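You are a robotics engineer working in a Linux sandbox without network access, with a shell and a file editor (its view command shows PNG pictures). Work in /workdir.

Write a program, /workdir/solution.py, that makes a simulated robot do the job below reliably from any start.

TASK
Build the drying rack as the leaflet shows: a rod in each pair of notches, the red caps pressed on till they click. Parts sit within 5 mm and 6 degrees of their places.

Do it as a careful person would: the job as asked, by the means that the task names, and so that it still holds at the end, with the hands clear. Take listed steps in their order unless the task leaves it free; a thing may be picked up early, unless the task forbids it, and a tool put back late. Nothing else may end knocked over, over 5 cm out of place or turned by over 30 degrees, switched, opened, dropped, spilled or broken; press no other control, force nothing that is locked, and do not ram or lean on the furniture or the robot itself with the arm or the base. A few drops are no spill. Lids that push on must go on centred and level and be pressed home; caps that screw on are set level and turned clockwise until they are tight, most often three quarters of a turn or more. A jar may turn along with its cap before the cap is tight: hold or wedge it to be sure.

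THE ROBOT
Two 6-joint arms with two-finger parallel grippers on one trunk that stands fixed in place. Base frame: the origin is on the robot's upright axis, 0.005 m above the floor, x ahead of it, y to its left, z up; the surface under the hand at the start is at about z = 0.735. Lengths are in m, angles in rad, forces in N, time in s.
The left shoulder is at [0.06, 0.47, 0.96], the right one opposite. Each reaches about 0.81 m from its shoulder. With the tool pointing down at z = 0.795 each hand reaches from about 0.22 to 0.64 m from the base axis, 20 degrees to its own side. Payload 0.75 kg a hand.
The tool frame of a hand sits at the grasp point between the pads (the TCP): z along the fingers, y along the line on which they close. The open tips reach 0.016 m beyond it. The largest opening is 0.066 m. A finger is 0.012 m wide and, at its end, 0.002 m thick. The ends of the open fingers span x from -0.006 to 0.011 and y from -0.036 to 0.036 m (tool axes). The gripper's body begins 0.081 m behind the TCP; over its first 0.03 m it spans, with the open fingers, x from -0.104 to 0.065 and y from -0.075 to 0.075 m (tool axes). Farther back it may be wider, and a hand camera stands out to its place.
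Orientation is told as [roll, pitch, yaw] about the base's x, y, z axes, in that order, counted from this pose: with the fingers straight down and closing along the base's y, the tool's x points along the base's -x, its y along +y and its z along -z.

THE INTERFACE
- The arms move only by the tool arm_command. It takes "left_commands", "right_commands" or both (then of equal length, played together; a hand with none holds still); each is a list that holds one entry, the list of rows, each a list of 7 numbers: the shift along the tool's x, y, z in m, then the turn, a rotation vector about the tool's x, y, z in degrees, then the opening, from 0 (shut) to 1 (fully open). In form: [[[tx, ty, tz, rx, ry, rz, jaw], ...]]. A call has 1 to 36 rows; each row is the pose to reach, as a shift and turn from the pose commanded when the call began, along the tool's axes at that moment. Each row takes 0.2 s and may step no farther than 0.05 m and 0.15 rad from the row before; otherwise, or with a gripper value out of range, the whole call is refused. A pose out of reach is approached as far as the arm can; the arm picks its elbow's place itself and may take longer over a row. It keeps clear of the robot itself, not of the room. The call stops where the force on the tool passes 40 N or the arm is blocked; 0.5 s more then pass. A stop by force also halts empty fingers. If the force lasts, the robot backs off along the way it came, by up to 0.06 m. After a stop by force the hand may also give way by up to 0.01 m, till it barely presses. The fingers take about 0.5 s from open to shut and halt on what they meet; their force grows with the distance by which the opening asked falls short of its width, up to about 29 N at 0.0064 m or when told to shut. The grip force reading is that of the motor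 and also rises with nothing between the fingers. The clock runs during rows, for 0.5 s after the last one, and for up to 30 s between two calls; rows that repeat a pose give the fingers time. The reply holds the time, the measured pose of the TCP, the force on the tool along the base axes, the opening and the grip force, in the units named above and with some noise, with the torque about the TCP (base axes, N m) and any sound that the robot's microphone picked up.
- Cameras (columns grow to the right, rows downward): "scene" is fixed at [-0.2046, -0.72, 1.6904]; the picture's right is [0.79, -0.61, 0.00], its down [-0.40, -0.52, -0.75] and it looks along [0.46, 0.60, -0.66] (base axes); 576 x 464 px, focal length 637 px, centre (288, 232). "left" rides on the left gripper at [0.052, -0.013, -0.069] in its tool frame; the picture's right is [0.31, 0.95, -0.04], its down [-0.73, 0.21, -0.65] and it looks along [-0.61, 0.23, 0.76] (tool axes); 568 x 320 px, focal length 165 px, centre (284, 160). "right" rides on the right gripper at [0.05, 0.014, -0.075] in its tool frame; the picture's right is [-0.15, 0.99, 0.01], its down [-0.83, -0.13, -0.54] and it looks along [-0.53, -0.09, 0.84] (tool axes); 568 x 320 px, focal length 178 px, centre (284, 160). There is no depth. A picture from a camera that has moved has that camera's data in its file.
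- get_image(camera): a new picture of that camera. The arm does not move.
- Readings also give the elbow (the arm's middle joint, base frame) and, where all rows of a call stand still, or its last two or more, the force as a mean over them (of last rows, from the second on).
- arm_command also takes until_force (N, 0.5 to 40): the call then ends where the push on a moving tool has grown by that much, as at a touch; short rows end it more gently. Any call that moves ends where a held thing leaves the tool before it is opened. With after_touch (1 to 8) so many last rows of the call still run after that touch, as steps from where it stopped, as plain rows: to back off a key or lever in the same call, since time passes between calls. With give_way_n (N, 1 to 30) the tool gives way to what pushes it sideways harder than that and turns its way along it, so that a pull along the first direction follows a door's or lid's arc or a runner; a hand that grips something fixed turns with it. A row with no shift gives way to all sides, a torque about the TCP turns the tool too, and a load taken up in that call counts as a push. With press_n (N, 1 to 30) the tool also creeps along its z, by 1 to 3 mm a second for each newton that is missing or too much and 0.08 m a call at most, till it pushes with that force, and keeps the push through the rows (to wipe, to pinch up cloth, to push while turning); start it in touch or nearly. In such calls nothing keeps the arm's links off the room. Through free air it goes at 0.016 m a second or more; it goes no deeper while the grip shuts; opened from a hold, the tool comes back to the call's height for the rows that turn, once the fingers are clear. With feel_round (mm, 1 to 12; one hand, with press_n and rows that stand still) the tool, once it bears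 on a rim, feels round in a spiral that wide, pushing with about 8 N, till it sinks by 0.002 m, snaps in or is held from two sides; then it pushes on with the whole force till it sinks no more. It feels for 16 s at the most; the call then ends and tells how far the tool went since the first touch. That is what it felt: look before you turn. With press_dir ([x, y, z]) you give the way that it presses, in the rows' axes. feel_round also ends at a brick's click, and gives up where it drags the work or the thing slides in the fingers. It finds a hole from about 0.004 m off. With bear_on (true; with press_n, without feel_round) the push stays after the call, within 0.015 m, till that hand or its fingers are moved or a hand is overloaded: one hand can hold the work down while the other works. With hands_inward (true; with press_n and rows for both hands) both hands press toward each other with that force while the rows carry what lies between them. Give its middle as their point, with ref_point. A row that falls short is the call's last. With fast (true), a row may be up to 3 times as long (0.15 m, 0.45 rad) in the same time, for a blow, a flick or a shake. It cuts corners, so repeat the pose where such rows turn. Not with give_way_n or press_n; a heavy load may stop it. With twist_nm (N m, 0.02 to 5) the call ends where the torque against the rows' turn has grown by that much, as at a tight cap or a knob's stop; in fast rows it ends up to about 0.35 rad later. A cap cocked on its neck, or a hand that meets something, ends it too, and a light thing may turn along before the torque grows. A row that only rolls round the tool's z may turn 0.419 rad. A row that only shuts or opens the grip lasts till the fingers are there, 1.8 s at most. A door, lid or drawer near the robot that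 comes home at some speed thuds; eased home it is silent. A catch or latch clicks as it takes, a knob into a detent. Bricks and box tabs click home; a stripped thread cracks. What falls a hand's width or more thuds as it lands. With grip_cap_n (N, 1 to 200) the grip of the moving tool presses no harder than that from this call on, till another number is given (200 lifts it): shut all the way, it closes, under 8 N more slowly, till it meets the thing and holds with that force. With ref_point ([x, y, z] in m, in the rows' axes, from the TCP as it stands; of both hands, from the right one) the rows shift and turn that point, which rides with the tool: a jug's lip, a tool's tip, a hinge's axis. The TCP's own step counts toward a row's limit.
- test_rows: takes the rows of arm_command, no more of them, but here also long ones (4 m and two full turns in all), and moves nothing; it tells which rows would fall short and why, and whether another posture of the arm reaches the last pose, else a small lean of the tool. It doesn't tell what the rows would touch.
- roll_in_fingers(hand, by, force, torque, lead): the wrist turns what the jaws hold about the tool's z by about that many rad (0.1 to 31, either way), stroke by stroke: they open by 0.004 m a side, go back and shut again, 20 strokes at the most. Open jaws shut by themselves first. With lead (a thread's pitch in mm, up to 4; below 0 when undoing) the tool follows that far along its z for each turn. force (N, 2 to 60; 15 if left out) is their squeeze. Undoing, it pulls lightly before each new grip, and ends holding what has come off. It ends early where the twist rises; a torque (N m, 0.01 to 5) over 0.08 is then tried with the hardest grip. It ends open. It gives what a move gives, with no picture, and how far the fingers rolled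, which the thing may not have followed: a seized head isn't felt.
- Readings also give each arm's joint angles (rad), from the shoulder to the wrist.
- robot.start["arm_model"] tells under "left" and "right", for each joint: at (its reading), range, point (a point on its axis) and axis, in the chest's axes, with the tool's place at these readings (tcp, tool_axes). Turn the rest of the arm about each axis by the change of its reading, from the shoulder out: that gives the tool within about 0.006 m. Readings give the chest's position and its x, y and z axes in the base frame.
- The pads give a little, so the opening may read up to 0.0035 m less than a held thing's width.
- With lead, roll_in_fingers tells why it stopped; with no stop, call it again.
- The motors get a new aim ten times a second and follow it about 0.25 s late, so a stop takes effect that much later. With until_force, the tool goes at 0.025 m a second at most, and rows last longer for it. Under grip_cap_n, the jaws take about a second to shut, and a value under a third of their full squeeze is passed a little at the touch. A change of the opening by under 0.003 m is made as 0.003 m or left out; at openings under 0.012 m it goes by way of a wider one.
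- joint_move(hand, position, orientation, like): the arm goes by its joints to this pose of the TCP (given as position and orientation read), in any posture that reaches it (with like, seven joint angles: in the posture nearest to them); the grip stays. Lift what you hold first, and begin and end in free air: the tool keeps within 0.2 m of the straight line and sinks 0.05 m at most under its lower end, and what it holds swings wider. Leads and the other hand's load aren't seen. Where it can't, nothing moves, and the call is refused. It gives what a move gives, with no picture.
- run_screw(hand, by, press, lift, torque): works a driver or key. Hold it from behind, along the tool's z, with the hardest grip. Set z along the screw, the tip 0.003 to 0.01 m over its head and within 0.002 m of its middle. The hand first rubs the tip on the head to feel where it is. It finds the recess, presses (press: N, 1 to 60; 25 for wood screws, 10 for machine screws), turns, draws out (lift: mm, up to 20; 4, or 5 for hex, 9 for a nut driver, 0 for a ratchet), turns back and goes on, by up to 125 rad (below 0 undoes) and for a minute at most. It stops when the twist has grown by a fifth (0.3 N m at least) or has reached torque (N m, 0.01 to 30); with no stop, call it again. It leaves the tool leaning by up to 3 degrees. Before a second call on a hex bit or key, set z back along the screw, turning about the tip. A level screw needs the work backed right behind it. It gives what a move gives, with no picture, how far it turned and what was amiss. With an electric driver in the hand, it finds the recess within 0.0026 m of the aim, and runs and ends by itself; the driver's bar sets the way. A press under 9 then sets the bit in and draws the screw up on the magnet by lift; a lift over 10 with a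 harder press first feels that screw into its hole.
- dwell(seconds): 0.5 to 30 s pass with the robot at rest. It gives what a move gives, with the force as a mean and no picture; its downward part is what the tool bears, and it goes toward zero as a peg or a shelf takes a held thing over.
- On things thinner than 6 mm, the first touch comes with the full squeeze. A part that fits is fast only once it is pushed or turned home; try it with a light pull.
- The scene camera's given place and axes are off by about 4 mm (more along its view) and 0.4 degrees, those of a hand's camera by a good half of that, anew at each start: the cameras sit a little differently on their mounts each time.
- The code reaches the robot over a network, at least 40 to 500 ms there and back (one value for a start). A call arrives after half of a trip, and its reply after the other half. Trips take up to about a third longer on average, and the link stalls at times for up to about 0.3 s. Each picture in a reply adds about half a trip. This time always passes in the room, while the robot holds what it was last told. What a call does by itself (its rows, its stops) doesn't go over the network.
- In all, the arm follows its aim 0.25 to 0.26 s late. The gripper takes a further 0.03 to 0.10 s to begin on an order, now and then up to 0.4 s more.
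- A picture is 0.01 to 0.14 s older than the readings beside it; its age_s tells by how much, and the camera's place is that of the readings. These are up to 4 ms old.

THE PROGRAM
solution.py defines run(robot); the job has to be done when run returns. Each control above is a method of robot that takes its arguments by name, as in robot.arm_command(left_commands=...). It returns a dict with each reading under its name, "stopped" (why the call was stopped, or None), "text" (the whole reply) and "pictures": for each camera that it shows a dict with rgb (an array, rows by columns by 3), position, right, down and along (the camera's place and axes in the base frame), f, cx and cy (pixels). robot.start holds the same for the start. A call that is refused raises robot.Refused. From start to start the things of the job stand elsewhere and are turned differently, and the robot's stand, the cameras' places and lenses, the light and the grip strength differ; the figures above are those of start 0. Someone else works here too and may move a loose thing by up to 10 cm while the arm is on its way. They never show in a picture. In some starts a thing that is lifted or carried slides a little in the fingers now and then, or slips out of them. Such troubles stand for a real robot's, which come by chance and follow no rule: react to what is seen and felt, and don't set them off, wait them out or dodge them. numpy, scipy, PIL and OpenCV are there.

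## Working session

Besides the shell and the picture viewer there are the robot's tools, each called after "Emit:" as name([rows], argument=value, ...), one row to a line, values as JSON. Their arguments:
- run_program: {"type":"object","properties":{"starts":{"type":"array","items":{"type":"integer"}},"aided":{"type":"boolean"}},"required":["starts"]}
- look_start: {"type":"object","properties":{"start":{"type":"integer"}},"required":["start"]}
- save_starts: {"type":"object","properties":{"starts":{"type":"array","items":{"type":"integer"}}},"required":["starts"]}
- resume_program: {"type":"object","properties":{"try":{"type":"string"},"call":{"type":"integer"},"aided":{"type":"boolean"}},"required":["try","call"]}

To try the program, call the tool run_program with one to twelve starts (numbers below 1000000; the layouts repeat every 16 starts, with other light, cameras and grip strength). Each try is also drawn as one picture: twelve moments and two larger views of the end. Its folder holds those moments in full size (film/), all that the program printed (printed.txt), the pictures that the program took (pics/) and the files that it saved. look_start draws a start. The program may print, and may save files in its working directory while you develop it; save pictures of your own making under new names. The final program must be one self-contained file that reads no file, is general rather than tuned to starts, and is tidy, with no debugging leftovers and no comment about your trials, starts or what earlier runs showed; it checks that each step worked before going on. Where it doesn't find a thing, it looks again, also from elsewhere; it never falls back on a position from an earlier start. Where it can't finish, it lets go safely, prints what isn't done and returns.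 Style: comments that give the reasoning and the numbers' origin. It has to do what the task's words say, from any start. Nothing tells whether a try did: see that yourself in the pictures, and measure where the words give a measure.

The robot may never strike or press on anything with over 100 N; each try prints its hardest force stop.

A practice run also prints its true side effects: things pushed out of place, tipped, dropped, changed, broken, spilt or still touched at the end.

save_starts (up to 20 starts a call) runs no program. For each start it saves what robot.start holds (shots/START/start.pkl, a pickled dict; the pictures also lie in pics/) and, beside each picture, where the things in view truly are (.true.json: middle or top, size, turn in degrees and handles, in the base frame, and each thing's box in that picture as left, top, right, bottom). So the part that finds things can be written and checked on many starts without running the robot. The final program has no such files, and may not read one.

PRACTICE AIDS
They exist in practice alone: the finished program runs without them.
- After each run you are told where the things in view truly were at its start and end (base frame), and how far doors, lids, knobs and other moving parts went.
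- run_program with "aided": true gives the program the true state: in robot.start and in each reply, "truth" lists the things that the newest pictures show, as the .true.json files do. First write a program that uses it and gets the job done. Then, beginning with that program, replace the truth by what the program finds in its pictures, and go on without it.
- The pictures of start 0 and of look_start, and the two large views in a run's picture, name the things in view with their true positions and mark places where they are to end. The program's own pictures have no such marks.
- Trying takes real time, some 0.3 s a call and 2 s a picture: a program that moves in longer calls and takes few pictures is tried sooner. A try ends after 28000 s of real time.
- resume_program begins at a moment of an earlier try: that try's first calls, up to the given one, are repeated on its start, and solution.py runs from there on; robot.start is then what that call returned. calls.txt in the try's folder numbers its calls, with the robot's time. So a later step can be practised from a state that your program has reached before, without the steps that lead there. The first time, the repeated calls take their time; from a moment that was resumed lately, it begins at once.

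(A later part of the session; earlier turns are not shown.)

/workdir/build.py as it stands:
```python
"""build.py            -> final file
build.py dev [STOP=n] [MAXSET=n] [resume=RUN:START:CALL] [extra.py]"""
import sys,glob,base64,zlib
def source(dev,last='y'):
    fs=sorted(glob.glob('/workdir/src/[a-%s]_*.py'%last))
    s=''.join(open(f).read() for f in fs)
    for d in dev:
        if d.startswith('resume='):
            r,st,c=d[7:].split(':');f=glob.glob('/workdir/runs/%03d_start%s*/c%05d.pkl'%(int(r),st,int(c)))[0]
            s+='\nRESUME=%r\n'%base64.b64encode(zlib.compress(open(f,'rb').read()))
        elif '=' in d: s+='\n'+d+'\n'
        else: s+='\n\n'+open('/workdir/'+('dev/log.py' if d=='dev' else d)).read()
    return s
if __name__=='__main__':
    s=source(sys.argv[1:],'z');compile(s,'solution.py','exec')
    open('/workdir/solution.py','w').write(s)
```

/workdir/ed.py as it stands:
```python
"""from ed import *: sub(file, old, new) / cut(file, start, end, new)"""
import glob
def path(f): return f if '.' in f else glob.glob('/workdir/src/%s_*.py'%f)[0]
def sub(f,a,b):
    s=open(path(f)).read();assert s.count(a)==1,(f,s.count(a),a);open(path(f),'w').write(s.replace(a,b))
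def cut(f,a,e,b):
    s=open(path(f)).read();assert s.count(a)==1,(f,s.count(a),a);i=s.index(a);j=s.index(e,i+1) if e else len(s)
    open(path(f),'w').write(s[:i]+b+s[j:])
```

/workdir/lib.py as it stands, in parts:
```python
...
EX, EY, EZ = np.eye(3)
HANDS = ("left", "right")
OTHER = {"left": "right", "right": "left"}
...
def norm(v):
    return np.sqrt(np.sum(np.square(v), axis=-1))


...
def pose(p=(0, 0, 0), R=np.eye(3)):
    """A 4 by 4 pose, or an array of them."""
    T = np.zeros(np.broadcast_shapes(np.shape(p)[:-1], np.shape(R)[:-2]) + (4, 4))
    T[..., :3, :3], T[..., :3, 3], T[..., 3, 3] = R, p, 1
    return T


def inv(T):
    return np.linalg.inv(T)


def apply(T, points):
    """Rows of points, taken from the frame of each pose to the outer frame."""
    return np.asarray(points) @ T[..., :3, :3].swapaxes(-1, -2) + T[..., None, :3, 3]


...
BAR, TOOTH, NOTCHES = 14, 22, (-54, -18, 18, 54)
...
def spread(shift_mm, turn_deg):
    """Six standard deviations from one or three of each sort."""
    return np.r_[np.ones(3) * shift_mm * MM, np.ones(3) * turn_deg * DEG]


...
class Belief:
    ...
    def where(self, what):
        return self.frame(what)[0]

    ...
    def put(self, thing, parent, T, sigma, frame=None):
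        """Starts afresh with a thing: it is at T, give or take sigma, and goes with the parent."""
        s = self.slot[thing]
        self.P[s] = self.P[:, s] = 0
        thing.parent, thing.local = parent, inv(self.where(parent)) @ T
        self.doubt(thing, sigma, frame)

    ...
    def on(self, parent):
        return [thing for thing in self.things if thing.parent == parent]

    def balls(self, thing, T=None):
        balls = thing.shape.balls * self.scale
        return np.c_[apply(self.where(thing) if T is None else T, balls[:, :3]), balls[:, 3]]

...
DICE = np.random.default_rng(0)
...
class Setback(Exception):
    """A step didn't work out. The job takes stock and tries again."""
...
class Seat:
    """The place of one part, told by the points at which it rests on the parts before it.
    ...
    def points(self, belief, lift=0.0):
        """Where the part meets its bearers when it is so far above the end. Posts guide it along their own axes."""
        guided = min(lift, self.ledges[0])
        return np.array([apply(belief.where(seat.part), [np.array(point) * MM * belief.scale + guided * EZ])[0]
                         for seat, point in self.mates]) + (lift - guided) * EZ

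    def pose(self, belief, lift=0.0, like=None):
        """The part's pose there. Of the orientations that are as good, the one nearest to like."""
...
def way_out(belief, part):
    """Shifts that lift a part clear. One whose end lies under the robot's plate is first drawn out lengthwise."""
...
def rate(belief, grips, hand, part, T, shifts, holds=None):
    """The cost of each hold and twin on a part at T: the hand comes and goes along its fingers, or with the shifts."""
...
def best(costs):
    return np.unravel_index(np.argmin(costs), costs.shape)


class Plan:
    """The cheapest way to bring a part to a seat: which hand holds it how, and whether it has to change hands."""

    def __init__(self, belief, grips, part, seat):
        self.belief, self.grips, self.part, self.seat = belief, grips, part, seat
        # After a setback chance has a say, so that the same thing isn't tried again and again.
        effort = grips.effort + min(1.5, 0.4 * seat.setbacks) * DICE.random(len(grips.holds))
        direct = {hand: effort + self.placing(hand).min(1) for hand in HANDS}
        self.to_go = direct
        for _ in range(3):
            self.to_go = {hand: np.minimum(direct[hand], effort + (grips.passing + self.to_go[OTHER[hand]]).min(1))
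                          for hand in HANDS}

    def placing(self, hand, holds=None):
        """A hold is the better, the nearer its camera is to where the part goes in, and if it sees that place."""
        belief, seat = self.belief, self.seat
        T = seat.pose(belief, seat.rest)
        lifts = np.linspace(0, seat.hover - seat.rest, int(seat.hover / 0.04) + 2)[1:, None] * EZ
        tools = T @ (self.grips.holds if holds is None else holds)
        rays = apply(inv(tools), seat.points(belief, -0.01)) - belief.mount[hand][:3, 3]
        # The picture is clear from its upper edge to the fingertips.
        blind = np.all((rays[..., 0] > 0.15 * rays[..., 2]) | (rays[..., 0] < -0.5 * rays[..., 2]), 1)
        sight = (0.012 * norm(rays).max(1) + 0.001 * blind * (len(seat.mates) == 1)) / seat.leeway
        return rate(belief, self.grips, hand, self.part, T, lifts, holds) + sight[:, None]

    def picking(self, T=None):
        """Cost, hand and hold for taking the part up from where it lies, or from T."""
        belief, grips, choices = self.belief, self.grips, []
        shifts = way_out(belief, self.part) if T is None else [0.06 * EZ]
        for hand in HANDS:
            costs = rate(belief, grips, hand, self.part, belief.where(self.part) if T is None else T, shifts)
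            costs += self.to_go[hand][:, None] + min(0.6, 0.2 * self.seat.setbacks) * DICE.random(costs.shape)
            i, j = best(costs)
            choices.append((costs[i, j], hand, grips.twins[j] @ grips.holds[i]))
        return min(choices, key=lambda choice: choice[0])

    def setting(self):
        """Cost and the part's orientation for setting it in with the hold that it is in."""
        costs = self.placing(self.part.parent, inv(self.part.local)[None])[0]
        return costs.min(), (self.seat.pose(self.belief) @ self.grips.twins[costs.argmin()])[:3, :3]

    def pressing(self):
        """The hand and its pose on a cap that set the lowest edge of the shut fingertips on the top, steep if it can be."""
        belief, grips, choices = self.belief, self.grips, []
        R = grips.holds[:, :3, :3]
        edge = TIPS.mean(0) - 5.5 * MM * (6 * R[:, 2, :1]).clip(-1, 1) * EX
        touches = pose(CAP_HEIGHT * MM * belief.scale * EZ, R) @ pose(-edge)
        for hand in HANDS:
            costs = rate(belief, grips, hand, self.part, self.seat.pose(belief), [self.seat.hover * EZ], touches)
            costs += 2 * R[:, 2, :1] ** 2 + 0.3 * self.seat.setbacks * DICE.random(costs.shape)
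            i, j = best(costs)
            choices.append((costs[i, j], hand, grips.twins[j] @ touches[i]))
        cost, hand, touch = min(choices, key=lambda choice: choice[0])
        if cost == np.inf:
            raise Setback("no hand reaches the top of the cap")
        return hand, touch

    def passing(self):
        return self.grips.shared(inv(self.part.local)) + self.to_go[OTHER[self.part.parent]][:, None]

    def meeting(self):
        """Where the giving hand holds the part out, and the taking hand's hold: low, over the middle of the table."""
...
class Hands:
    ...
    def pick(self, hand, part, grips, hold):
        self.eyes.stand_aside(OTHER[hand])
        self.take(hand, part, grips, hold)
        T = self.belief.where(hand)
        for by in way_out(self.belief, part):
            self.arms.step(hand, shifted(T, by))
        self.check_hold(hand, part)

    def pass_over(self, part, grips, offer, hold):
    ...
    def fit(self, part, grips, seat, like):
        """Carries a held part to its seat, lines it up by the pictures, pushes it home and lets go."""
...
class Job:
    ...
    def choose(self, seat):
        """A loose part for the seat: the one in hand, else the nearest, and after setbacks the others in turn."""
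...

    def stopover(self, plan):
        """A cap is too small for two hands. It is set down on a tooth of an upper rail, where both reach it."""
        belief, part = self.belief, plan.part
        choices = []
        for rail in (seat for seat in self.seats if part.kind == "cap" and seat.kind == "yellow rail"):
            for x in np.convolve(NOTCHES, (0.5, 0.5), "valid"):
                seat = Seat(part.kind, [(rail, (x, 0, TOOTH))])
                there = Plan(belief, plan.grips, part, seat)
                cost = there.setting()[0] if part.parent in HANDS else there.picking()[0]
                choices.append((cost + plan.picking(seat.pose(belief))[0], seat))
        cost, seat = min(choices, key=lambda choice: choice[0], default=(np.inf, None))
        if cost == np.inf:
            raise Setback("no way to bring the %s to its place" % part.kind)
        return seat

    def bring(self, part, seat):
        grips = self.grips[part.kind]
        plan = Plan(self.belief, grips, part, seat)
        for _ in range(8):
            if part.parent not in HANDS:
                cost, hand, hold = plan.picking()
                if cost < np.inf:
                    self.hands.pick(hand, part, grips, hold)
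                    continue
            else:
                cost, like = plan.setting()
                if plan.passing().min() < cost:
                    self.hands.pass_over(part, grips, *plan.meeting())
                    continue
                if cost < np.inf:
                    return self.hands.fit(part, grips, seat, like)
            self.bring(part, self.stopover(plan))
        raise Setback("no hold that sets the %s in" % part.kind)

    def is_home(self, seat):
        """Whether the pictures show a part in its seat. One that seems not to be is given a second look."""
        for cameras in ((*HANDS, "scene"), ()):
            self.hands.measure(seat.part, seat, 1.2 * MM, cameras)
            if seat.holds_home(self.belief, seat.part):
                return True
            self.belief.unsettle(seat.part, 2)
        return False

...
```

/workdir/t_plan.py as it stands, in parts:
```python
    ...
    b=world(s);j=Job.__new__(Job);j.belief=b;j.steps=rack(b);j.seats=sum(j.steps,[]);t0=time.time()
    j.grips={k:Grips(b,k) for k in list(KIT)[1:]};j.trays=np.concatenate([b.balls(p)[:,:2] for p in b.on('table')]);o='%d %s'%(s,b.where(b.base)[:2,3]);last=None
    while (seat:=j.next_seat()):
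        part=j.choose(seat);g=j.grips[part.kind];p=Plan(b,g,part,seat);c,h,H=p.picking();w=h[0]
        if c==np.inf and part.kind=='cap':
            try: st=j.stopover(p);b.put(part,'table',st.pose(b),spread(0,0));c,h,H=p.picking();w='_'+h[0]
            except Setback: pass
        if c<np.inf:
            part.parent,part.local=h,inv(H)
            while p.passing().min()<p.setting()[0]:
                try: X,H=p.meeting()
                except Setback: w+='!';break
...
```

```bash
cd /workdir && cat > e1.py <<'EOF'
from ed import *
cut('i','class Plan:','    def picking','''class Plan:
    """The cheapest way to bring a part to a seat: which hand holds it how, and where it changes hands.

    stops are places where it may be set down on the way, to be taken anew.
    """

    def __init__(self, belief, grips, part, seat, stops=()):
        self.belief, self.grips, self.part, self.seat = belief, grips, part, seat
        # After a setback chance has a say, so that the same thing isn't tried again and again.
        effort = grips.effort + min(1.5, 0.4 * seat.setbacks) * DICE.random(len(grips.holds))
        at = {place: {hand: self.placing(hand, place).min(1) for hand in HANDS} for place in (seat, *stops)}
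        self.onward = {seat: 0}                                  # the cost still to come from each place
        self.to_go = {hand: effort + np.inf for hand in HANDS}   # and from each hold
        for _ in range(4):
            self.to_go = {hand: effort + np.min([(grips.passing + self.to_go[OTHER[hand]]).min(1),
                                                 *(at[place][hand] + cost for place, cost in self.onward.items())], 0)
                          for hand in HANDS}
            for stop in stops:
                self.onward[stop] = 1 + min((at[stop][hand] + self.to_go[hand]).min() for hand in HANDS)

    def placing(self, hand, seat, holds=None):
        """A hold is the better, the nearer its camera is to where the part goes in, and if it sees that place."""
        belief = self.belief
        T = seat.pose(belief, seat.rest)
        lifts = np.linspace(0, seat.hover - seat.rest, int(seat.hover / 0.04) + 2)[1:, None] * EZ
        tools = T @ (self.grips.holds if holds is None else holds)
        rays = apply(inv(tools), seat.points(belief, -0.01)) - belief.mount[hand][:3, 3]
        # The picture is clear from its upper edge to the fingertips.
        blind = np.all((rays[..., 0] > 0.15 * rays[..., 2]) | (rays[..., 0] < -0.5 * rays[..., 2]), 1)
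        sight = (0.012 * norm(rays).max(1) + 0.001 * blind * (len(seat.mates) == 1)) / seat.leeway
        return rate(belief, self.grips, hand, self.part, T, lifts, holds) + sight[:, None]

''')
cut('i','    def picking','            costs += self.to_go[hand][:, None] + min','''    def picking(self):
        """Cost, hand and hold for taking the part up."""
        belief, grips, choices = self.belief, self.grips, []
        for hand in HANDS:
            costs = rate(belief, grips, hand, self.part, belief.where(self.part), way_out(belief, self.part))
''')
cut('i','    def setting','    def pressing','''    def setting(self):
        """Cost, place and the part's orientation for setting it down with the hold that it is in."""
        places = list(self.onward)
        costs = np.array([self.placing(self.part.parent, place, inv(self.part.local)[None])[0] + self.onward[place]
                          for place in places])
        i, j = best(costs)
        return costs[i, j], places[i], (places[i].pose(self.belief) @ self.grips.twins[j])[:3, :3]

''')
cut('k','    def stopover','    def is_home','''    def bring(self, part, seat):
        # A cap is too small for two hands, and lies too low to be taken from the side, as a far post asks.
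        # So it may stop over on the teeth of the upper rails.
        stops = [Seat("cap", [(rail, (x, 0, TOOTH))]) for x in np.convolve(NOTCHES, (0.5, 0.5), "valid")
                 for rail in self.seats if part.kind == "cap" and rail.kind == "yellow rail"]
        grips = self.grips[part.kind]
        plan = Plan(self.belief, grips, part, seat, stops)
        for _ in range(10):
            if part.parent not in HANDS:
                cost, hand, hold = plan.picking()
                if cost == np.inf:
                    break
                self.hands.pick(hand, part, grips, hold)
            cost, place, like = plan.setting()
            if plan.passing().min() < cost:
                self.hands.pass_over(part, grips, *plan.meeting())
            elif cost < np.inf:
                self.hands.fit(part, grips, place, like)
            if seat.part:
                return
        raise Setback("no way to bring the %s to its place" % part.kind)

''')
cut('t_plan.py','        part=j.choose(seat)','        if c<np.inf','''        part=j.choose(seat);g=j.grips[part.kind]
        stops=[Seat("cap", [(rail, (x, 0, TOOTH))]) for x in (-36,0,36) for rail in j.seats if part.kind == "cap" and rail.kind == "yellow rail"]
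        p=Plan(b,g,part,seat,stops);c,h,H=p.picking();w=h[0]
        while c<np.inf and stops and len(w)<8:
            part.parent,part.local=h,inv(H);_,pl,_=p.setting()
            if pl is seat: break
            b.put(part,'table',pl.pose(b),spread(0,0));_,h,H=p.picking();w+='_'+h[0]
''')
sub('t_plan.py',"j.trays=np.concatenate([b.balls(p)[:,:2] for p in b.on('table')]);","")
EOF
python e1.py && python build.py dev MAXSET=6 && (OMP_NUM_THREADS=1 python t_plan.py 0 3 5 > tmp/p1 & OMP_NUM_THREADS=1 python t_plan.py 8 13 14 > tmp/p2; wait; cat tmp/p1 tmp/p2 | cut -d'|' -f1,6,7)
```

```text
0 [0.42 0.14] | r2.0 r_l4.2 r1.6 r_l4.3 | l1.5 l1.6 l1.5 l1.5 31s
3 [ 0.48 -0.1 ] | r_r4.5 r1.3 r1.5 r1.2 | l1.7 l1.5 l1.4 l1.4 29s
5 [ 0.57 -0.06] | r_r_l8.0 r1.6 r2.1 r1.3 | lr3.4 l1.7 l1.5 l1.3 20s
8 [ 0.56 -0.14] | r_r5.1 r1.5 r2.3 r1.3 | lr3.5 lr3.6 l2.0 l1.7 24s
13 [0.57 0.03] | r_r5.5 r_l5.9 r1.5 r_r4.8 | l1.7 l1.7 l1.6 l1.3 18s
14 [ 0.55 -0.03] | r_r_l5.8 r1.5 r_r4.2 r1.3 | l1.8 l1.6 l1.4 l1.4 22s
```

Emit:
run_program(starts=[48,49,50,52,53,55,56,61])

```text
start 48: the program ran to its end; ended at 1788 s after 1326 calls; force stops 0; side effects: none; picture: runs/014_start48/film.png
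truly, at the start (base frame, m): drying rack base middle [0.42, 0.141, 0.756], turned -74.0 degrees; wooden rack post middle [0.628, -0.138, 0.754], turned -168.0 degrees; wooden rack post middle [0.593, -0.145, 0.754], turned -168.0 degrees; wooden rack post middle [0.558, -0.152, 0.754], turned -168.0 degrees; wooden rack post middle [0.523, -0.159, 0.754], turned -168.0 degrees; teal notched rail middle [0.483, -0.165, 0.75], turned -168.0 degrees; teal notched rail middle [0.406, -0.186, 0.75], turned -169.0 degrees; wooden drying rod middle [0.306, 0.532, 0.753], turned 105.0 degrees; wooden drying rod middle [0.314, 0.503, 0.753], turned -75.0 degrees; wooden drying rod middle [0.321, 0.474, 0.753], turned -75.0 degrees; wooden drying rod middle [0.329, 0.445, 0.753], turned -75.0 degrees; yellow notched rail middle [0.37, -0.188, 0.75], turned -168.0 degrees; yellow notched rail middle [0.445, -0.172, 0.75], turned -168.0 degrees; wooden drying rod middle [0.337, 0.416, 0.753], turned -75.0 degrees; wooden drying rod middle [0.345, 0.387, 0.753], turned -75.0 degrees; wooden drying rod middle [0.352, 0.358, 0.753], turned -75.0 degrees
truly, at the end (base frame, m): drying rack base middle [0.42, 0.141, 0.756], turned -74.0 degrees; wooden rack post middle [0.527, 0.049, 0.843], turned 33.0 degrees; wooden rack post middle [0.313, 0.232, 0.843], turned 43.0 degrees; wooden rack post middle [0.378, 0.006, 0.843], turned 91.0 degrees; teal notched rail middle [0.388, 0.253, 0.846], turned 106.0 degrees; teal notched rail middle [0.453, 0.028, 0.846], turned 106.0 degrees; wooden drying rod middle [0.469, 0.155, 0.854], turned 16.0 degrees; wooden drying rod middle [0.436, 0.145, 0.854], turned -164.0 degrees; wooden drying rod middle [0.404, 0.136, 0.854], turned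 -170.0 degrees; wooden drying rod middle [0.372, 0.127, 0.854], turned -164.0 degrees; yellow notched rail middle [0.453, 0.028, 0.921], turned 106.0 degrees; yellow notched rail middle [0.388, 0.253, 0.921], turned -74.0 degrees; wooden drying rod middle [0.469, 0.155, 0.929], turned -164.0 degrees; wooden drying rod middle [0.437, 0.146, 0.929], turned -164.0 degrees; wooden drying rod middle [0.404, 0.136, 0.929], turned -164.0 degrees; wooden drying rod middle [0.371, 0.128, 0.929], turned 16.0 degrees
Trying again: a post had to be searched for
Trying again: the fingers don't get round the yellow rail
Trying again: the post isn't where it should be
Trying again: the post isn't where it should be
gave up: None
done 20
calls 1326 t 1788.1 wall 2371 cpu 223 pics 412

start 49: the program ran to its end; ended at 1255 s after 872 calls; force stops 2, the hardest at 44 N; side effects: none; picture: runs/014_start49/film.png
truly, at the start (base frame, m): drying rack base middle [0.519, 0.03, 0.761], turned -104.0 degrees; wooden rack post middle [0.581, -0.275, 0.759], turned -176.0 degrees; wooden rack post middle [0.544, -0.278, 0.759], turned -176.0 degrees; wooden rack post middle [0.507, -0.281, 0.759], turned -176.0 degrees; wooden rack post middle [0.468, -0.268, 0.759], turned 4.0 degrees; teal notched rail middle [0.389, -0.277, 0.755], turned -174.0 degrees; teal notched rail middle [0.348, -0.29, 0.755], turned -178.0 degrees; wooden drying rod middle [0.418, 0.445, 0.758], turned 95.0 degrees; wooden drying rod middle [0.421, 0.414, 0.758], turned -85.0 degrees; wooden drying rod middle [0.423, 0.383, 0.758], turned -85.0 degrees; wooden drying rod middle [0.426, 0.351, 0.758], turned -85.0 degrees; yellow notched rail middle [0.428, -0.284, 0.755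], turned 4.0 degrees; yellow notched rail middle [0.301, -0.306, 0.755], turned 3.0 degrees; wooden drying rod middle [0.428, 0.32, 0.758], turned -85.0 degrees; wooden drying rod middle [0.431, 0.289, 0.758], turned -85.0 degrees; wooden drying rod middle [0.433, 0.257, 0.758], turned -85.0 degrees
truly, at the end (base frame, m): drying rack base middle [0.519, 0.03, 0.761], turned -104.0 degrees; wooden rack post middle [0.412, -0.069, 0.852], turned 94.0 degrees; wooden rack post middle [0.471, 0.169, 0.852], turned 67.0 degrees; wooden rack post middle [0.568, -0.108, 0.852], turned 67.0 degrees; wooden rack post middle [0.627, 0.13, 0.852], turned 94.0 degrees; teal notched rail middle [0.49, -0.089, 0.855], turned 76.0 degrees; teal notched rail middle [0.55, 0.149, 0.855], turned -104.0 degrees; wooden drying rod middle [0.572, 0.019, 0.864], turned 166.0 degrees; wooden drying rod middle [0.537, 0.025, 0.864], turned -14.0 degrees; wooden drying rod middle [0.503, 0.036, 0.864], turned 166.0 degrees; wooden drying rod middle [0.469, 0.043, 0.864], turned -14.0 degrees; yellow notched rail middle [0.549, 0.15, 0.933], turned 76.0 degrees; yellow notched rail middle [0.306, -0.305, 0.755], turned 4.0 degrees; wooden drying rod middle [0.428, 0.32, 0.758], turned -85.0 degrees; wooden drying rod middle [0.431, 0.289, 0.758], turned -85.0 degrees; wooden drying rod middle [0.433, 0.257, 0.758], turned -85.0 degrees
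Trying again: a post had to be searched for
Trying again: the teal rail isn't where it should be
Trying again: the right arm stopped: stopped in row 1 (right hand): the force on the tool passed its limit at 44 N (the readings are from after the stop); the commanded pose is now the measured one
Trying again: the right arm stopped: stopped in row 1 (right hand): the force on the tool passed its limit at 44 N (the readings are from after the stop); the commanded pose is now the measured one
Trying again: the yellow rail isn't properly in the right hand
Trying again: the yellow rail isn't properly in the right hand
Trying again: the yellow rail isn't properly in the right hand
done 11
calls 872 t 1254.9 wall 1595 cpu 202 pics 273

start 50: the program ran to its end; ended at 1509 s after 979 calls; force stops 1, the hardest at 41 N; side effects: rack cap is still touched; rack rail is still touched; picture: runs/014_start50/film.png
truly, at the start (base frame, m): drying rack base middle [0.399, 0.166, 0.763], turned -66.0 degrees; wooden rack post middle [0.596, -0.067, 0.761], turned -164.0 degrees; wooden rack post middle [0.562, -0.077, 0.761], turned -164.0 degrees; wooden rack post middle [0.527, -0.086, 0.761], turned -164.0 degrees; wooden rack post middle [0.493, -0.096, 0.761], turned -164.0 degrees; teal notched rail middle [0.416, -0.114, 0.757], turned 16.0 degrees; teal notched rail middle [0.342, -0.135, 0.757], turned 16.0 degrees; wooden drying rod middle [0.28, 0.594, 0.76], turned -79.0 degrees; wooden drying rod middle [0.285, 0.565, 0.76], turned -79.0 degrees; wooden drying rod middle [0.291, 0.535, 0.76], turned -79.0 degrees; wooden drying rod middle [0.297, 0.505, 0.76], turned -79.0 degrees; yellow notched rail middle [0.379, -0.125, 0.757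], turned 16.0 degrees; yellow notched rail middle [0.453, -0.104, 0.757], turned 16.0 degrees; wooden drying rod middle [0.303, 0.476, 0.76], turned -79.0 degrees; wooden drying rod middle [0.309, 0.446, 0.76], turned -79.0 degrees; wooden drying rod middle [0.315, 0.417, 0.76], turned -79.0 degrees
truly, at the end (base frame, m): drying rack base middle [0.399, 0.166, 0.763], turned -66.0 degrees; wooden rack post middle [0.281, 0.243, 0.85], turned 67.0 degrees; wooden rack post middle [0.375, 0.027, 0.85], turned 85.0 degrees; wooden rack post middle [0.422, 0.305, 0.85], turned -162.0 degrees; wooden rack post middle [0.517, 0.088, 0.85], turned 62.0 degrees; teal notched rail middle [0.352, 0.274, 0.853], turned -66.0 degrees; teal notched rail middle [0.447, 0.058, 0.853], turned -66.0 degrees; wooden drying rod middle [0.283, 0.596, 0.76], turned -78.0 degrees; wooden drying rod middle [0.352, 0.146, 0.862], turned -156.0 degrees; wooden drying rod middle [0.415, 0.172, 0.862], turned -156.0 degrees; wooden drying rod middle [0.446, 0.185, 0.862], turned -156.0 degrees; yellow notched rail middle [0.562, 0.477, 0.944], turned -6.0 degrees; yellow notched rail middle [0.351, 0.274, 0.928], turned -66.0 degrees; wooden drying rod middle [0.384, 0.158, 0.862], turned -156.0 degrees; wooden drying rod middle [0.314, 0.448, 0.76], turned -78.0 degrees; wooden drying rod middle [0.32, 0.419, 0.76], turned -78.0 degrees
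Trying again: a yellow rail had to be searched for
Trying again: the left arm stopped: stopped in row 1 (left hand): the force on the tool passed its limit at 41 N (the readings are from after the stop); the commanded pose is now the measured one
Trying again: a yellow rail had to be searched for
Trying again: a yellow rail had to be searched for
Trying again: a yellow rail had to be searched for
Trying again: a yellow rail had to be searched for
Trying again: a yellow rail had to be searched for
done 11
calls 979 t 1508.9 wall 2153 cpu 254 pics 343

start 52: the program ran to its end; ended at 2349 s after 1345 calls; force stops 0; side effects: none; picture: runs/014_start52/film.png
truly, at the start (base frame, m): drying rack base middle [0.518, -0.002, 0.76], turned -105.0 degrees; wooden rack post middle [0.607, -0.307, 0.758], turned 171.0 degrees; wooden rack post middle [0.57, -0.301, 0.758], turned 171.0 degrees; wooden rack post middle [0.533, -0.295, 0.758], turned 171.0 degrees; wooden rack post middle [0.496, -0.29, 0.758], turned 171.0 degrees; teal notched rail middle [0.415, -0.274, 0.754], turned 171.0 degrees; teal notched rail middle [0.336, -0.262, 0.754], turned -9.0 degrees; wooden drying rod middle [0.615, 0.435, 0.757], turned 78.0 degrees; wooden drying rod middle [0.608, 0.405, 0.757], turned -102.0 degrees; wooden drying rod middle [0.601, 0.374, 0.757], turned -102.0 degrees; wooden drying rod middle [0.594, 0.343, 0.757], turned -102.0 degrees; yellow notched rail middle [0.455, -0.28, 0.754], turned 171.0 degrees; yellow notched rail middle [0.375, -0.268, 0.754], turned 174.0 degrees; wooden drying rod middle [0.588, 0.312, 0.757], turned -102.0 degrees; wooden drying rod middle [0.581, 0.282, 0.757], turned -102.0 degrees; wooden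 drying rod middle [0.574, 0.251, 0.757], turned -102.0 degrees
truly, at the end (base frame, m): drying rack base middle [0.519, -0.002, 0.76], turned -105.0 degrees; wooden rack post middle [0.472, 0.138, 0.851], turned 63.0 degrees; wooden rack post middle [0.566, -0.141, 0.851], turned -23.0 degrees; wooden rack post middle [0.41, -0.1, 0.851], turned -4.0 degrees; teal notched rail middle [0.488, -0.121, 0.854], turned 75.0 degrees; teal notched rail middle [0.55, 0.117, 0.854], turned 76.0 degrees; wooden drying rod middle [0.537, -0.006, 0.941], turned -14.0 degrees; wooden drying rod middle [0.467, 0.01, 0.863], turned 166.0 degrees; wooden drying rod middle [0.502, 0.002, 0.863], turned 166.0 degrees; wooden drying rod middle [0.57, -0.016, 0.863], turned 166.0 degrees; yellow notched rail middle [0.489, -0.12, 0.932], turned -104.0 degrees; yellow notched rail middle [0.55, 0.117, 0.932], turned -105.0 degrees; wooden drying rod middle [0.537, -0.006, 0.863], turned 166.0 degrees; wooden drying rod middle [0.571, -0.016, 0.941], turned 166.0 degrees; wooden drying rod middle [0.502, 0.003, 0.941], turned -14.0 degrees; wooden drying rod middle [0.468, 0.011, 0.941], turned -15.0 degrees
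Trying again: a post had to be searched for
gave up: None
done 20
calls 1345 t 2347.8 wall 2993 cpu 237 pics 440

start 53: the program ran to its end; ended at 1601 s after 1072 calls; force stops 0; side effects: none; picture: runs/014_start53/film.png
truly, at the start (base frame, m): drying rack base middle [0.567, -0.063, 0.768], turned -94.0 degrees; wooden rack post middle [0.619, -0.406, 0.766], turned 163.0 degrees; wooden rack post middle [0.575, -0.397, 0.765], turned 172.0 degrees; wooden rack post middle [0.537, -0.392, 0.765], turned 172.0 degrees; wooden rack post middle [0.499, -0.387, 0.765], turned 172.0 degrees; teal notched rail middle [0.335, -0.362, 0.761], turned 172.0 degrees; teal notched rail middle [0.376, -0.367, 0.761], turned 172.0 degrees; wooden drying rod middle [0.551, 0.377, 0.764], turned 83.0 degrees; wooden drying rod middle [0.547, 0.345, 0.764], turned -97.0 degrees; wooden drying rod middle [0.543, 0.313, 0.764], turned -97.0 degrees; wooden drying rod middle [0.539, 0.282, 0.764], turned -97.0 degrees; yellow notched rail middle [0.457, -0.378, 0.761], turned 172.0 degrees; yellow notched rail middle [0.417, -0.373, 0.761], turned -11.0 degrees; wooden drying rod middle [0.535, 0.25, 0.764], turned -97.0 degrees; wooden drying rod middle [0.531, 0.218, 0.764], turned -97.0 degrees; wooden drying rod middle [0.527, 0.186, 0.764], turned -97.0 degrees
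truly, at the end (base frame, m): drying rack base middle [0.567, -0.063, 0.768], turned -94.0 degrees; wooden rack post middle [0.477, -0.183, 0.861], turned -46.0 degrees; wooden rack post middle [0.494, 0.067, 0.861], turned 4.0 degrees; wooden rack post middle [0.641, -0.194, 0.861], turned 54.0 degrees; wooden rack post middle [0.658, 0.056, 0.861], turned 142.0 degrees; teal notched rail middle [0.576, 0.062, 0.864], turned 86.0 degrees; teal notched rail middle [0.559, -0.188, 0.864], turned 86.0 degrees; wooden drying rod middle [0.622, -0.067, 0.873], turned 176.0 degrees; wooden drying rod middle [0.585, -0.065, 0.873], turned 176.0 degrees; wooden drying rod middle [0.549, -0.062, 0.873], turned 176.0 degrees; wooden drying rod middle [0.513, -0.059, 0.873], turned 176.0 degrees; yellow notched rail middle [0.559, -0.188, 0.945], turned 86.0 degrees; yellow notched rail middle [0.576, 0.061, 0.945], turned 86.0 degrees; wooden drying rod middle [0.535, 0.25, 0.764], turned -97.0 degrees; wooden drying rod middle [0.531, 0.218, 0.764], turned -97.0 degrees; wooden drying rod middle [0.527, 0.186, 0.764], turned -97.0 degrees
Trying again: a post had to be searched for
Trying again: the fingers don't get round the cap
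Trying again: the fingers don't get round the cap
Trying again: the fingers don't get round the cap
Trying again: the fingers don't get round the cap
Trying again: the fingers don't get round the cap
Trying again: the fingers don't get round the cap
done 15
calls 1072 t 1600.5 wall 1993 cpu 201 pics 326

start 55: the program ran to its end; ended at 1690 s after 1093 calls; force stops 0; side effects: rack cap is still touched; rack rail is still touched; picture: runs/014_start55/film.png
truly, at the start (base frame, m): drying rack base middle [0.478, -0.004, 0.755], turned -70.0 degrees; wooden rack post middle [0.698, -0.284, 0.752], turned 2.0 degrees; wooden rack post middle [0.662, -0.285, 0.752], turned 2.0 degrees; wooden rack post middle [0.626, -0.286, 0.752], turned 2.0 degrees; wooden rack post middle [0.589, -0.287, 0.752], turned 2.0 degrees; teal notched rail middle [0.432, -0.289, 0.748], turned -179.0 degrees; teal notched rail middle [0.472, -0.287, 0.748], turned -178.0 degrees; wooden drying rod middle [0.393, 0.407, 0.751], turned 102.0 degrees; wooden drying rod middle [0.4, 0.377, 0.751], turned -78.0 degrees; wooden drying rod middle [0.407, 0.347, 0.751], turned -78.0 degrees; wooden drying rod middle [0.413, 0.317, 0.751], turned -78.0 degrees; yellow notched rail middle [0.55, -0.294, 0.748], turned 179.0 degrees; yellow notched rail middle [0.511, -0.286, 0.748], turned -178.0 degrees; wooden drying rod middle [0.42, 0.287, 0.751], turned -78.0 degrees; wooden drying rod middle [0.426, 0.257, 0.751], turned -78.0 degrees; wooden drying rod middle [0.433, 0.228, 0.751], turned -78.0 degrees
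truly, at the end (base frame, m): drying rack base middle [0.478, -0.004, 0.755], turned -70.0 degrees; wooden rack post middle [0.364, 0.081, 0.843], turned 96.0 degrees; wooden rack post middle [0.446, -0.144, 0.843], turned -24.0 degrees; wooden rack post middle [0.593, -0.089, 0.843], turned 65.0 degrees; wooden rack post middle [0.509, 0.135, 0.843], turned 65.0 degrees; teal notched rail middle [0.519, -0.117, 0.846], turned -69.0 degrees; teal notched rail middle [0.437, 0.108, 0.846], turned 110.0 degrees; wooden drying rod middle [0.525, 0.015, 0.854], turned -160.0 degrees; wooden drying rod middle [0.493, 0.003, 0.854], turned 20.0 degrees; wooden drying rod middle [0.462, -0.012, 0.854], turned 20.0 degrees; wooden drying rod middle [0.429, -0.023, 0.854], turned 20.0 degrees; yellow notched rail middle [0.548, 0.616, 0.958], turned 168.0 degrees; yellow notched rail middle [0.519, -0.116, 0.922], turned -70.0 degrees; wooden drying rod middle [0.42, 0.288, 0.751], turned -78.0 degrees; wooden drying rod middle [0.426, 0.258, 0.751], turned -78.0 degrees; wooden drying rod middle [0.433, 0.228, 0.751], turned -78.0 degrees
Trying again: the post isn't properly in the right hand
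Trying again: the post isn't properly in the right hand
Trying again: the post isn't properly in the right hand
Trying again: the right arm stopped: stopped in row 3 (right hand): the held thing left the tool; the commanded pose is now the measured one
Trying again: the post isn't where it should be
Trying again: a yellow rail had to be searched for
Trying again: a yellow rail had to be searched for
done 12
calls 1093 t 1689.2 wall 2239 cpu 223 pics 330

start 56: the program ran to its end; ended at 822 s after 494 calls; force stops 2, the hardest at 48 N; side effects: none; picture: runs/014_start56/film.png
truly, at the start (base frame, m): drying rack base middle [0.561, -0.143, 0.764], turned -122.0 degrees; wooden rack post middle [0.591, -0.473, 0.762], turned 165.0 degrees; wooden rack post middle [0.556, -0.464, 0.762], turned 165.0 degrees; wooden rack post middle [0.521, -0.455, 0.762], turned 165.0 degrees; wooden rack post middle [0.485, -0.446, 0.762], turned 165.0 degrees; teal notched rail middle [0.323, -0.404, 0.758], turned -16.0 degrees; teal notched rail middle [0.371, -0.413, 0.758], turned 165.0 degrees; wooden drying rod middle [0.591, 0.287, 0.761], turned 82.0 degrees; wooden drying rod middle [0.587, 0.257, 0.761], turned -98.0 degrees; wooden drying rod middle [0.583, 0.226, 0.761], turned -98.0 degrees; wooden drying rod middle [0.578, 0.196, 0.761], turned -98.0 degrees; yellow notched rail middle [0.447, -0.433, 0.758], turned -15.0 degrees; yellow notched rail middle [0.409, -0.423, 0.758], turned 165.0 degrees; wooden drying rod middle [0.574, 0.165, 0.761], turned -98.0 degrees; wooden drying rod middle [0.57, 0.135, 0.761], turned -98.0 degrees; wooden drying rod middle [0.566, 0.105, 0.761], turned -98.0 degrees
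truly, at the end (base frame, m): drying rack base middle [0.561, -0.143, 0.764], turned -122.0 degrees; wooden rack post middle [0.566, -0.287, 0.853], turned -51.0 degrees; wooden rack post middle [0.691, -0.082, 0.853], turned -3.0 degrees; wooden rack post middle [0.432, -0.204, 0.853], turned -55.0 degrees; wooden rack post middle [0.557, 0.0, 0.853], turned 6.0 degrees; teal notched rail middle [0.333, -0.404, 0.758], turned -15.0 degrees; teal notched rail middle [0.625, -0.041, 0.856], turned -122.0 degrees; wooden drying rod middle [0.591, 0.287, 0.761], turned 82.0 degrees; wooden drying rod middle [0.587, 0.257, 0.761], turned -98.0 degrees; wooden drying rod middle [0.583, 0.226, 0.761], turned -98.0 degrees; wooden drying rod middle [0.578, 0.196, 0.761], turned -98.0 degrees; yellow notched rail middle [0.453, -0.434, 0.758], turned -15.0 degrees; yellow notched rail middle [0.415, -0.424, 0.758], turned 165.0 degrees; wooden drying rod middle [0.574, 0.165, 0.761], turned -98.0 degrees; wooden drying rod middle [0.57, 0.135, 0.761], turned -98.0 degrees; wooden drying rod middle [0.566, 0.105, 0.761], turned -98.0 degrees
Trying again: a post had to be searched for
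Trying again: the right arm stopped: stopped in row 1 (right hand): the force on the tool passed its limit at 48 N (the readings are from after the stop); the commanded pose is now the measured one
Trying again: the right arm stopped: stopped in row 1 (right hand): the force on the tool passed its limit at 46 N (the readings are from after the stop); the commanded pose is now the measured one
Trying again: the teal rail isn't properly in the right hand
Trying again: the teal rail isn't properly in the right hand
Trying again: the teal rail isn't properly in the right hand
Trying again: the teal rail isn't properly in the right hand
done 5
calls 494 t 821.4 wall 1003 cpu 143 pics 151

start 61: the program ran to its end; ended at 1936 s after 1458 calls; force stops 0; side effects: none; picture: runs/014_start61/film.png
truly, at the start (base frame, m): drying rack base middle [0.566, 0.029, 0.769], turned -71.0 degrees; wooden rack post middle [0.733, -0.234, 0.767], turned -171.0 degrees; wooden rack post middle [0.697, -0.24, 0.767], turned -171.0 degrees; wooden rack post middle [0.66, -0.246, 0.767], turned -171.0 degrees; wooden rack post middle [0.623, -0.253, 0.767], turned -171.0 degrees; teal notched rail middle [0.541, -0.274, 0.763], turned 6.0 degrees; teal notched rail middle [0.5, -0.261, 0.763], turned -173.0 degrees; wooden drying rod middle [0.442, 0.447, 0.766], turned -71.0 degrees; wooden drying rod middle [0.453, 0.418, 0.766], turned -71.0 degrees; wooden drying rod middle [0.463, 0.388, 0.766], turned -71.0 degrees; wooden drying rod middle [0.473, 0.359, 0.766], turned -71.0 degrees; yellow notched rail middle [0.463, -0.276, 0.763], turned -171.0 degrees; yellow notched rail middle [0.582, -0.256, 0.763], turned 9.0 degrees; wooden drying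 rod middle [0.484, 0.329, 0.766], turned -71.0 degrees; wooden drying rod middle [0.494, 0.299, 0.766], turned -71.0 degrees; wooden drying rod middle [0.504, 0.27, 0.766], turned -71.0 degrees
truly, at the end (base frame, m): drying rack base middle [0.566, 0.029, 0.769], turned -71.0 degrees; wooden rack post middle [0.45, 0.119, 0.86], turned -28.0 degrees; wooden rack post middle [0.53, -0.113, 0.86], turned -59.0 degrees; wooden rack post middle [0.602, 0.171, 0.86], turned 64.0 degrees; teal notched rail middle [0.526, 0.144, 0.863], turned -71.0 degrees; teal notched rail middle [0.606, -0.086, 0.863], turned 109.0 degrees; wooden drying rod middle [0.615, 0.047, 0.872], turned 19.0 degrees; wooden drying rod middle [0.583, 0.034, 0.872], turned 19.0 degrees; wooden drying rod middle [0.549, 0.024, 0.872], turned -161.0 degrees; wooden drying rod middle [0.516, 0.011, 0.872], turned 19.0 degrees; yellow notched rail middle [0.606, -0.087, 0.941], turned -71.0 degrees; yellow notched rail middle [0.526, 0.145, 0.941], turned -71.0 degrees; wooden drying rod middle [0.616, 0.046, 0.95], turned -161.0 degrees; wooden drying rod middle [0.582, 0.036, 0.95], turned -161.0 degrees; wooden drying rod middle [0.55, 0.023, 0.95], turned 19.0 degrees; wooden drying rod middle [0.516, 0.012, 0.95], turned 19.0 degrees
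Trying again: the teal rail isn't where it should be
Trying again: the teal rail isn't where it should be
Trying again: the teal rail isn't where it should be
Trying again: the cap isn't on its post
Trying again: the post isn't where it should be
Trying again: the fingers don't get round the cap
gave up: None
done 20
calls 1458 t 1936.3 wall 2597 cpu 246 pics 461
```

View /workdir/runs/014_start48/film.png

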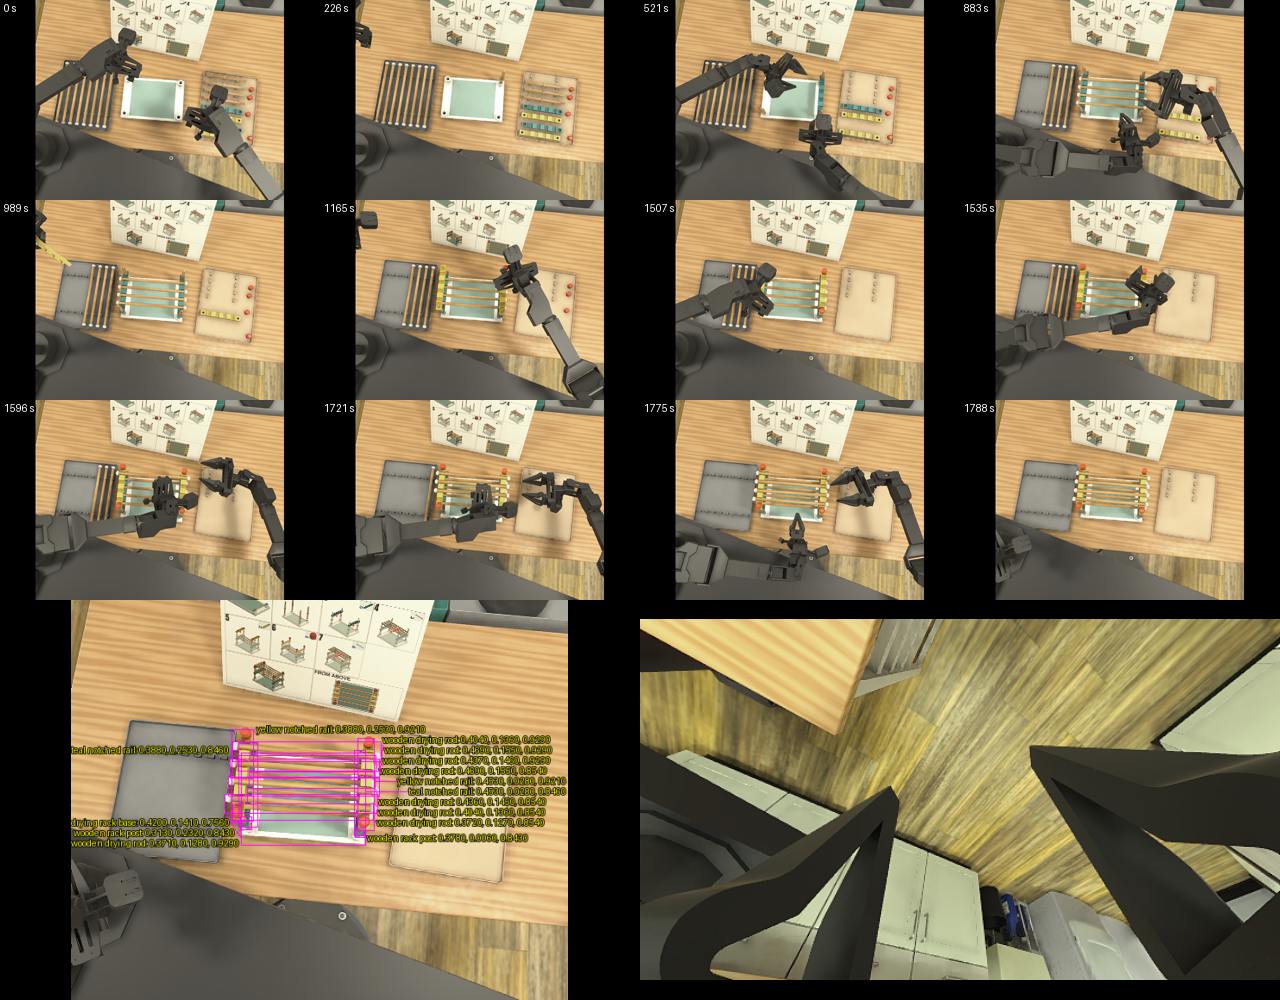

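```bash
cd /workdir && for s in 48 49 50 55 56; do echo == $s; ./lg 14 $s 0 9999 | grep -E "SETBACK|SEEK|FORGET|TEXT" | cut -c1-110; done
```

```text
== 48
66 SEEK post False missing 3
115 SEEK post True missing 0
115 SETBACK in fill a post had to be searched for
662 SETBACK in take the fingers don't get round the yellow rail
703 SETBACK in measure the post isn't where it should be
869 TEXT arm_command  heard: snap
969 TEXT arm_command  heard: snap
1021 TEXT arm_command  heard: snap
1108 TEXT arm_command  heard: snap
1121 SETBACK in measure the post isn't where it should be
== 49
45 SEEK cap False missing 1
67 SEEK post False missing 4
102 SEEK post True missing 0
102 SETBACK in fill a post had to be searched for
110 FORGET post20
616 SETBACK in measure the teal rail isn't where it should be
727 TEXT arm_command  stops so far: 1, the hardest at 44 N | stopped in row 1 (right hand): the force on the t
727 SETBACK in step the right arm stopped: stopped in row 1 (right hand): the force on the tool passed its lim
744 TEXT arm_command  stops so far: 2, the hardest at 44 N | stopped in row 1 (right hand): the force on the t
744 SETBACK in step the right arm stopped: stopped in row 1 (right hand): the force on the tool passed its lim
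830 SETBACK in take the yellow rail isn't properly in the right hand
848 SETBACK in take the yellow rail isn't properly in the right hand
867 SETBACK in take the yellow rail isn't properly in the right hand
== 50
39 SEEK yellow rail False missing 2
43 SEEK cap False missing 2
642 SEEK yellow rail True missing 0
642 SETBACK in fill a yellow rail had to be searched for
841 TEXT arm_command  stops so far: 1, the hardest at 41 N | stopped in row 1 (left hand): the force on the to
841 SETBACK in step the left arm stopped: stopped in row 1 (left hand): the force on the tool passed its limit
852 FORGET yell3
852 SEEK yellow rail False missing 1
875 SEEK yellow rail True missing 1
875 SETBACK in fill a yellow rail had to be searched for
877 SEEK yellow rail False missing 1
901 SEEK yellow rail True missing 1
901 SETBACK in fill a yellow rail had to be searched for
903 SEEK yellow rail False missing 1
926 SEEK yellow rail True missing 1
926 SETBACK in fill a yellow rail had to be searched for
928 SEEK yellow rail False missing 1
952 SEEK yellow rail True missing 1
952 SETBACK in fill a yellow rail had to be searched for
954 SEEK yellow rail False missing 1
977 SEEK yellow rail True missing 1
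977 SETBACK in fill a yellow rail had to be searched for
979 SEEK yellow rail False missing 1
== 55
68 SEEK post False missing 1
86 SETBACK in take the post isn't properly in the right hand
109 SETBACK in take the post isn't properly in the right hand
228 SETBACK in take the post isn't properly in the right hand
778 TEXT arm_command  stopped in row 3 (right hand): the held thing left the tool; the commanded pose is now t
778 SETBACK in step the right arm stopped: stopped in row 3 (right hand): the held thing left the tool; the co
778 FORGET yell3
939 TEXT arm_command  heard: snap
1016 SETBACK in measure the post isn't where it should be
1025 FORGET yell4
1029 SEEK yellow rail False missing 1
1056 SEEK yellow rail True missing 1
1056 SETBACK in fill a yellow rail had to be searched for
1062 SEEK yellow rail False missing 1
1088 SEEK yellow rail True missing 1
1088 SETBACK in fill a yellow rail had to be searched for
1093 SEEK yellow rail False missing 1
== 56
66 SEEK post False missing 2
193 SEEK post True missing 1
193 SETBACK in fill a post had to be searched for
310 TEXT arm_command  stops so far: 1, the hardest at 48 N | stopped in row 1 (right hand): the force on the t
310 SETBACK in step the right arm stopped: stopped in row 1 (right hand): the force on the tool passed its lim
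325 TEXT arm_command  stops so far: 2, the hardest at 48 N | stopped in row 1 (right hand): the force on the t
325 SETBACK in step the right arm stopped: stopped in row 1 (right hand): the force on the tool passed its lim
436 SETBACK in take the teal rail isn't properly in the right hand
453 SETBACK in take the teal rail isn't properly in the right hand
471 SETBACK in take the teal rail isn't properly in the right hand
489 SETBACK in take the teal rail isn't properly in the right hand
```

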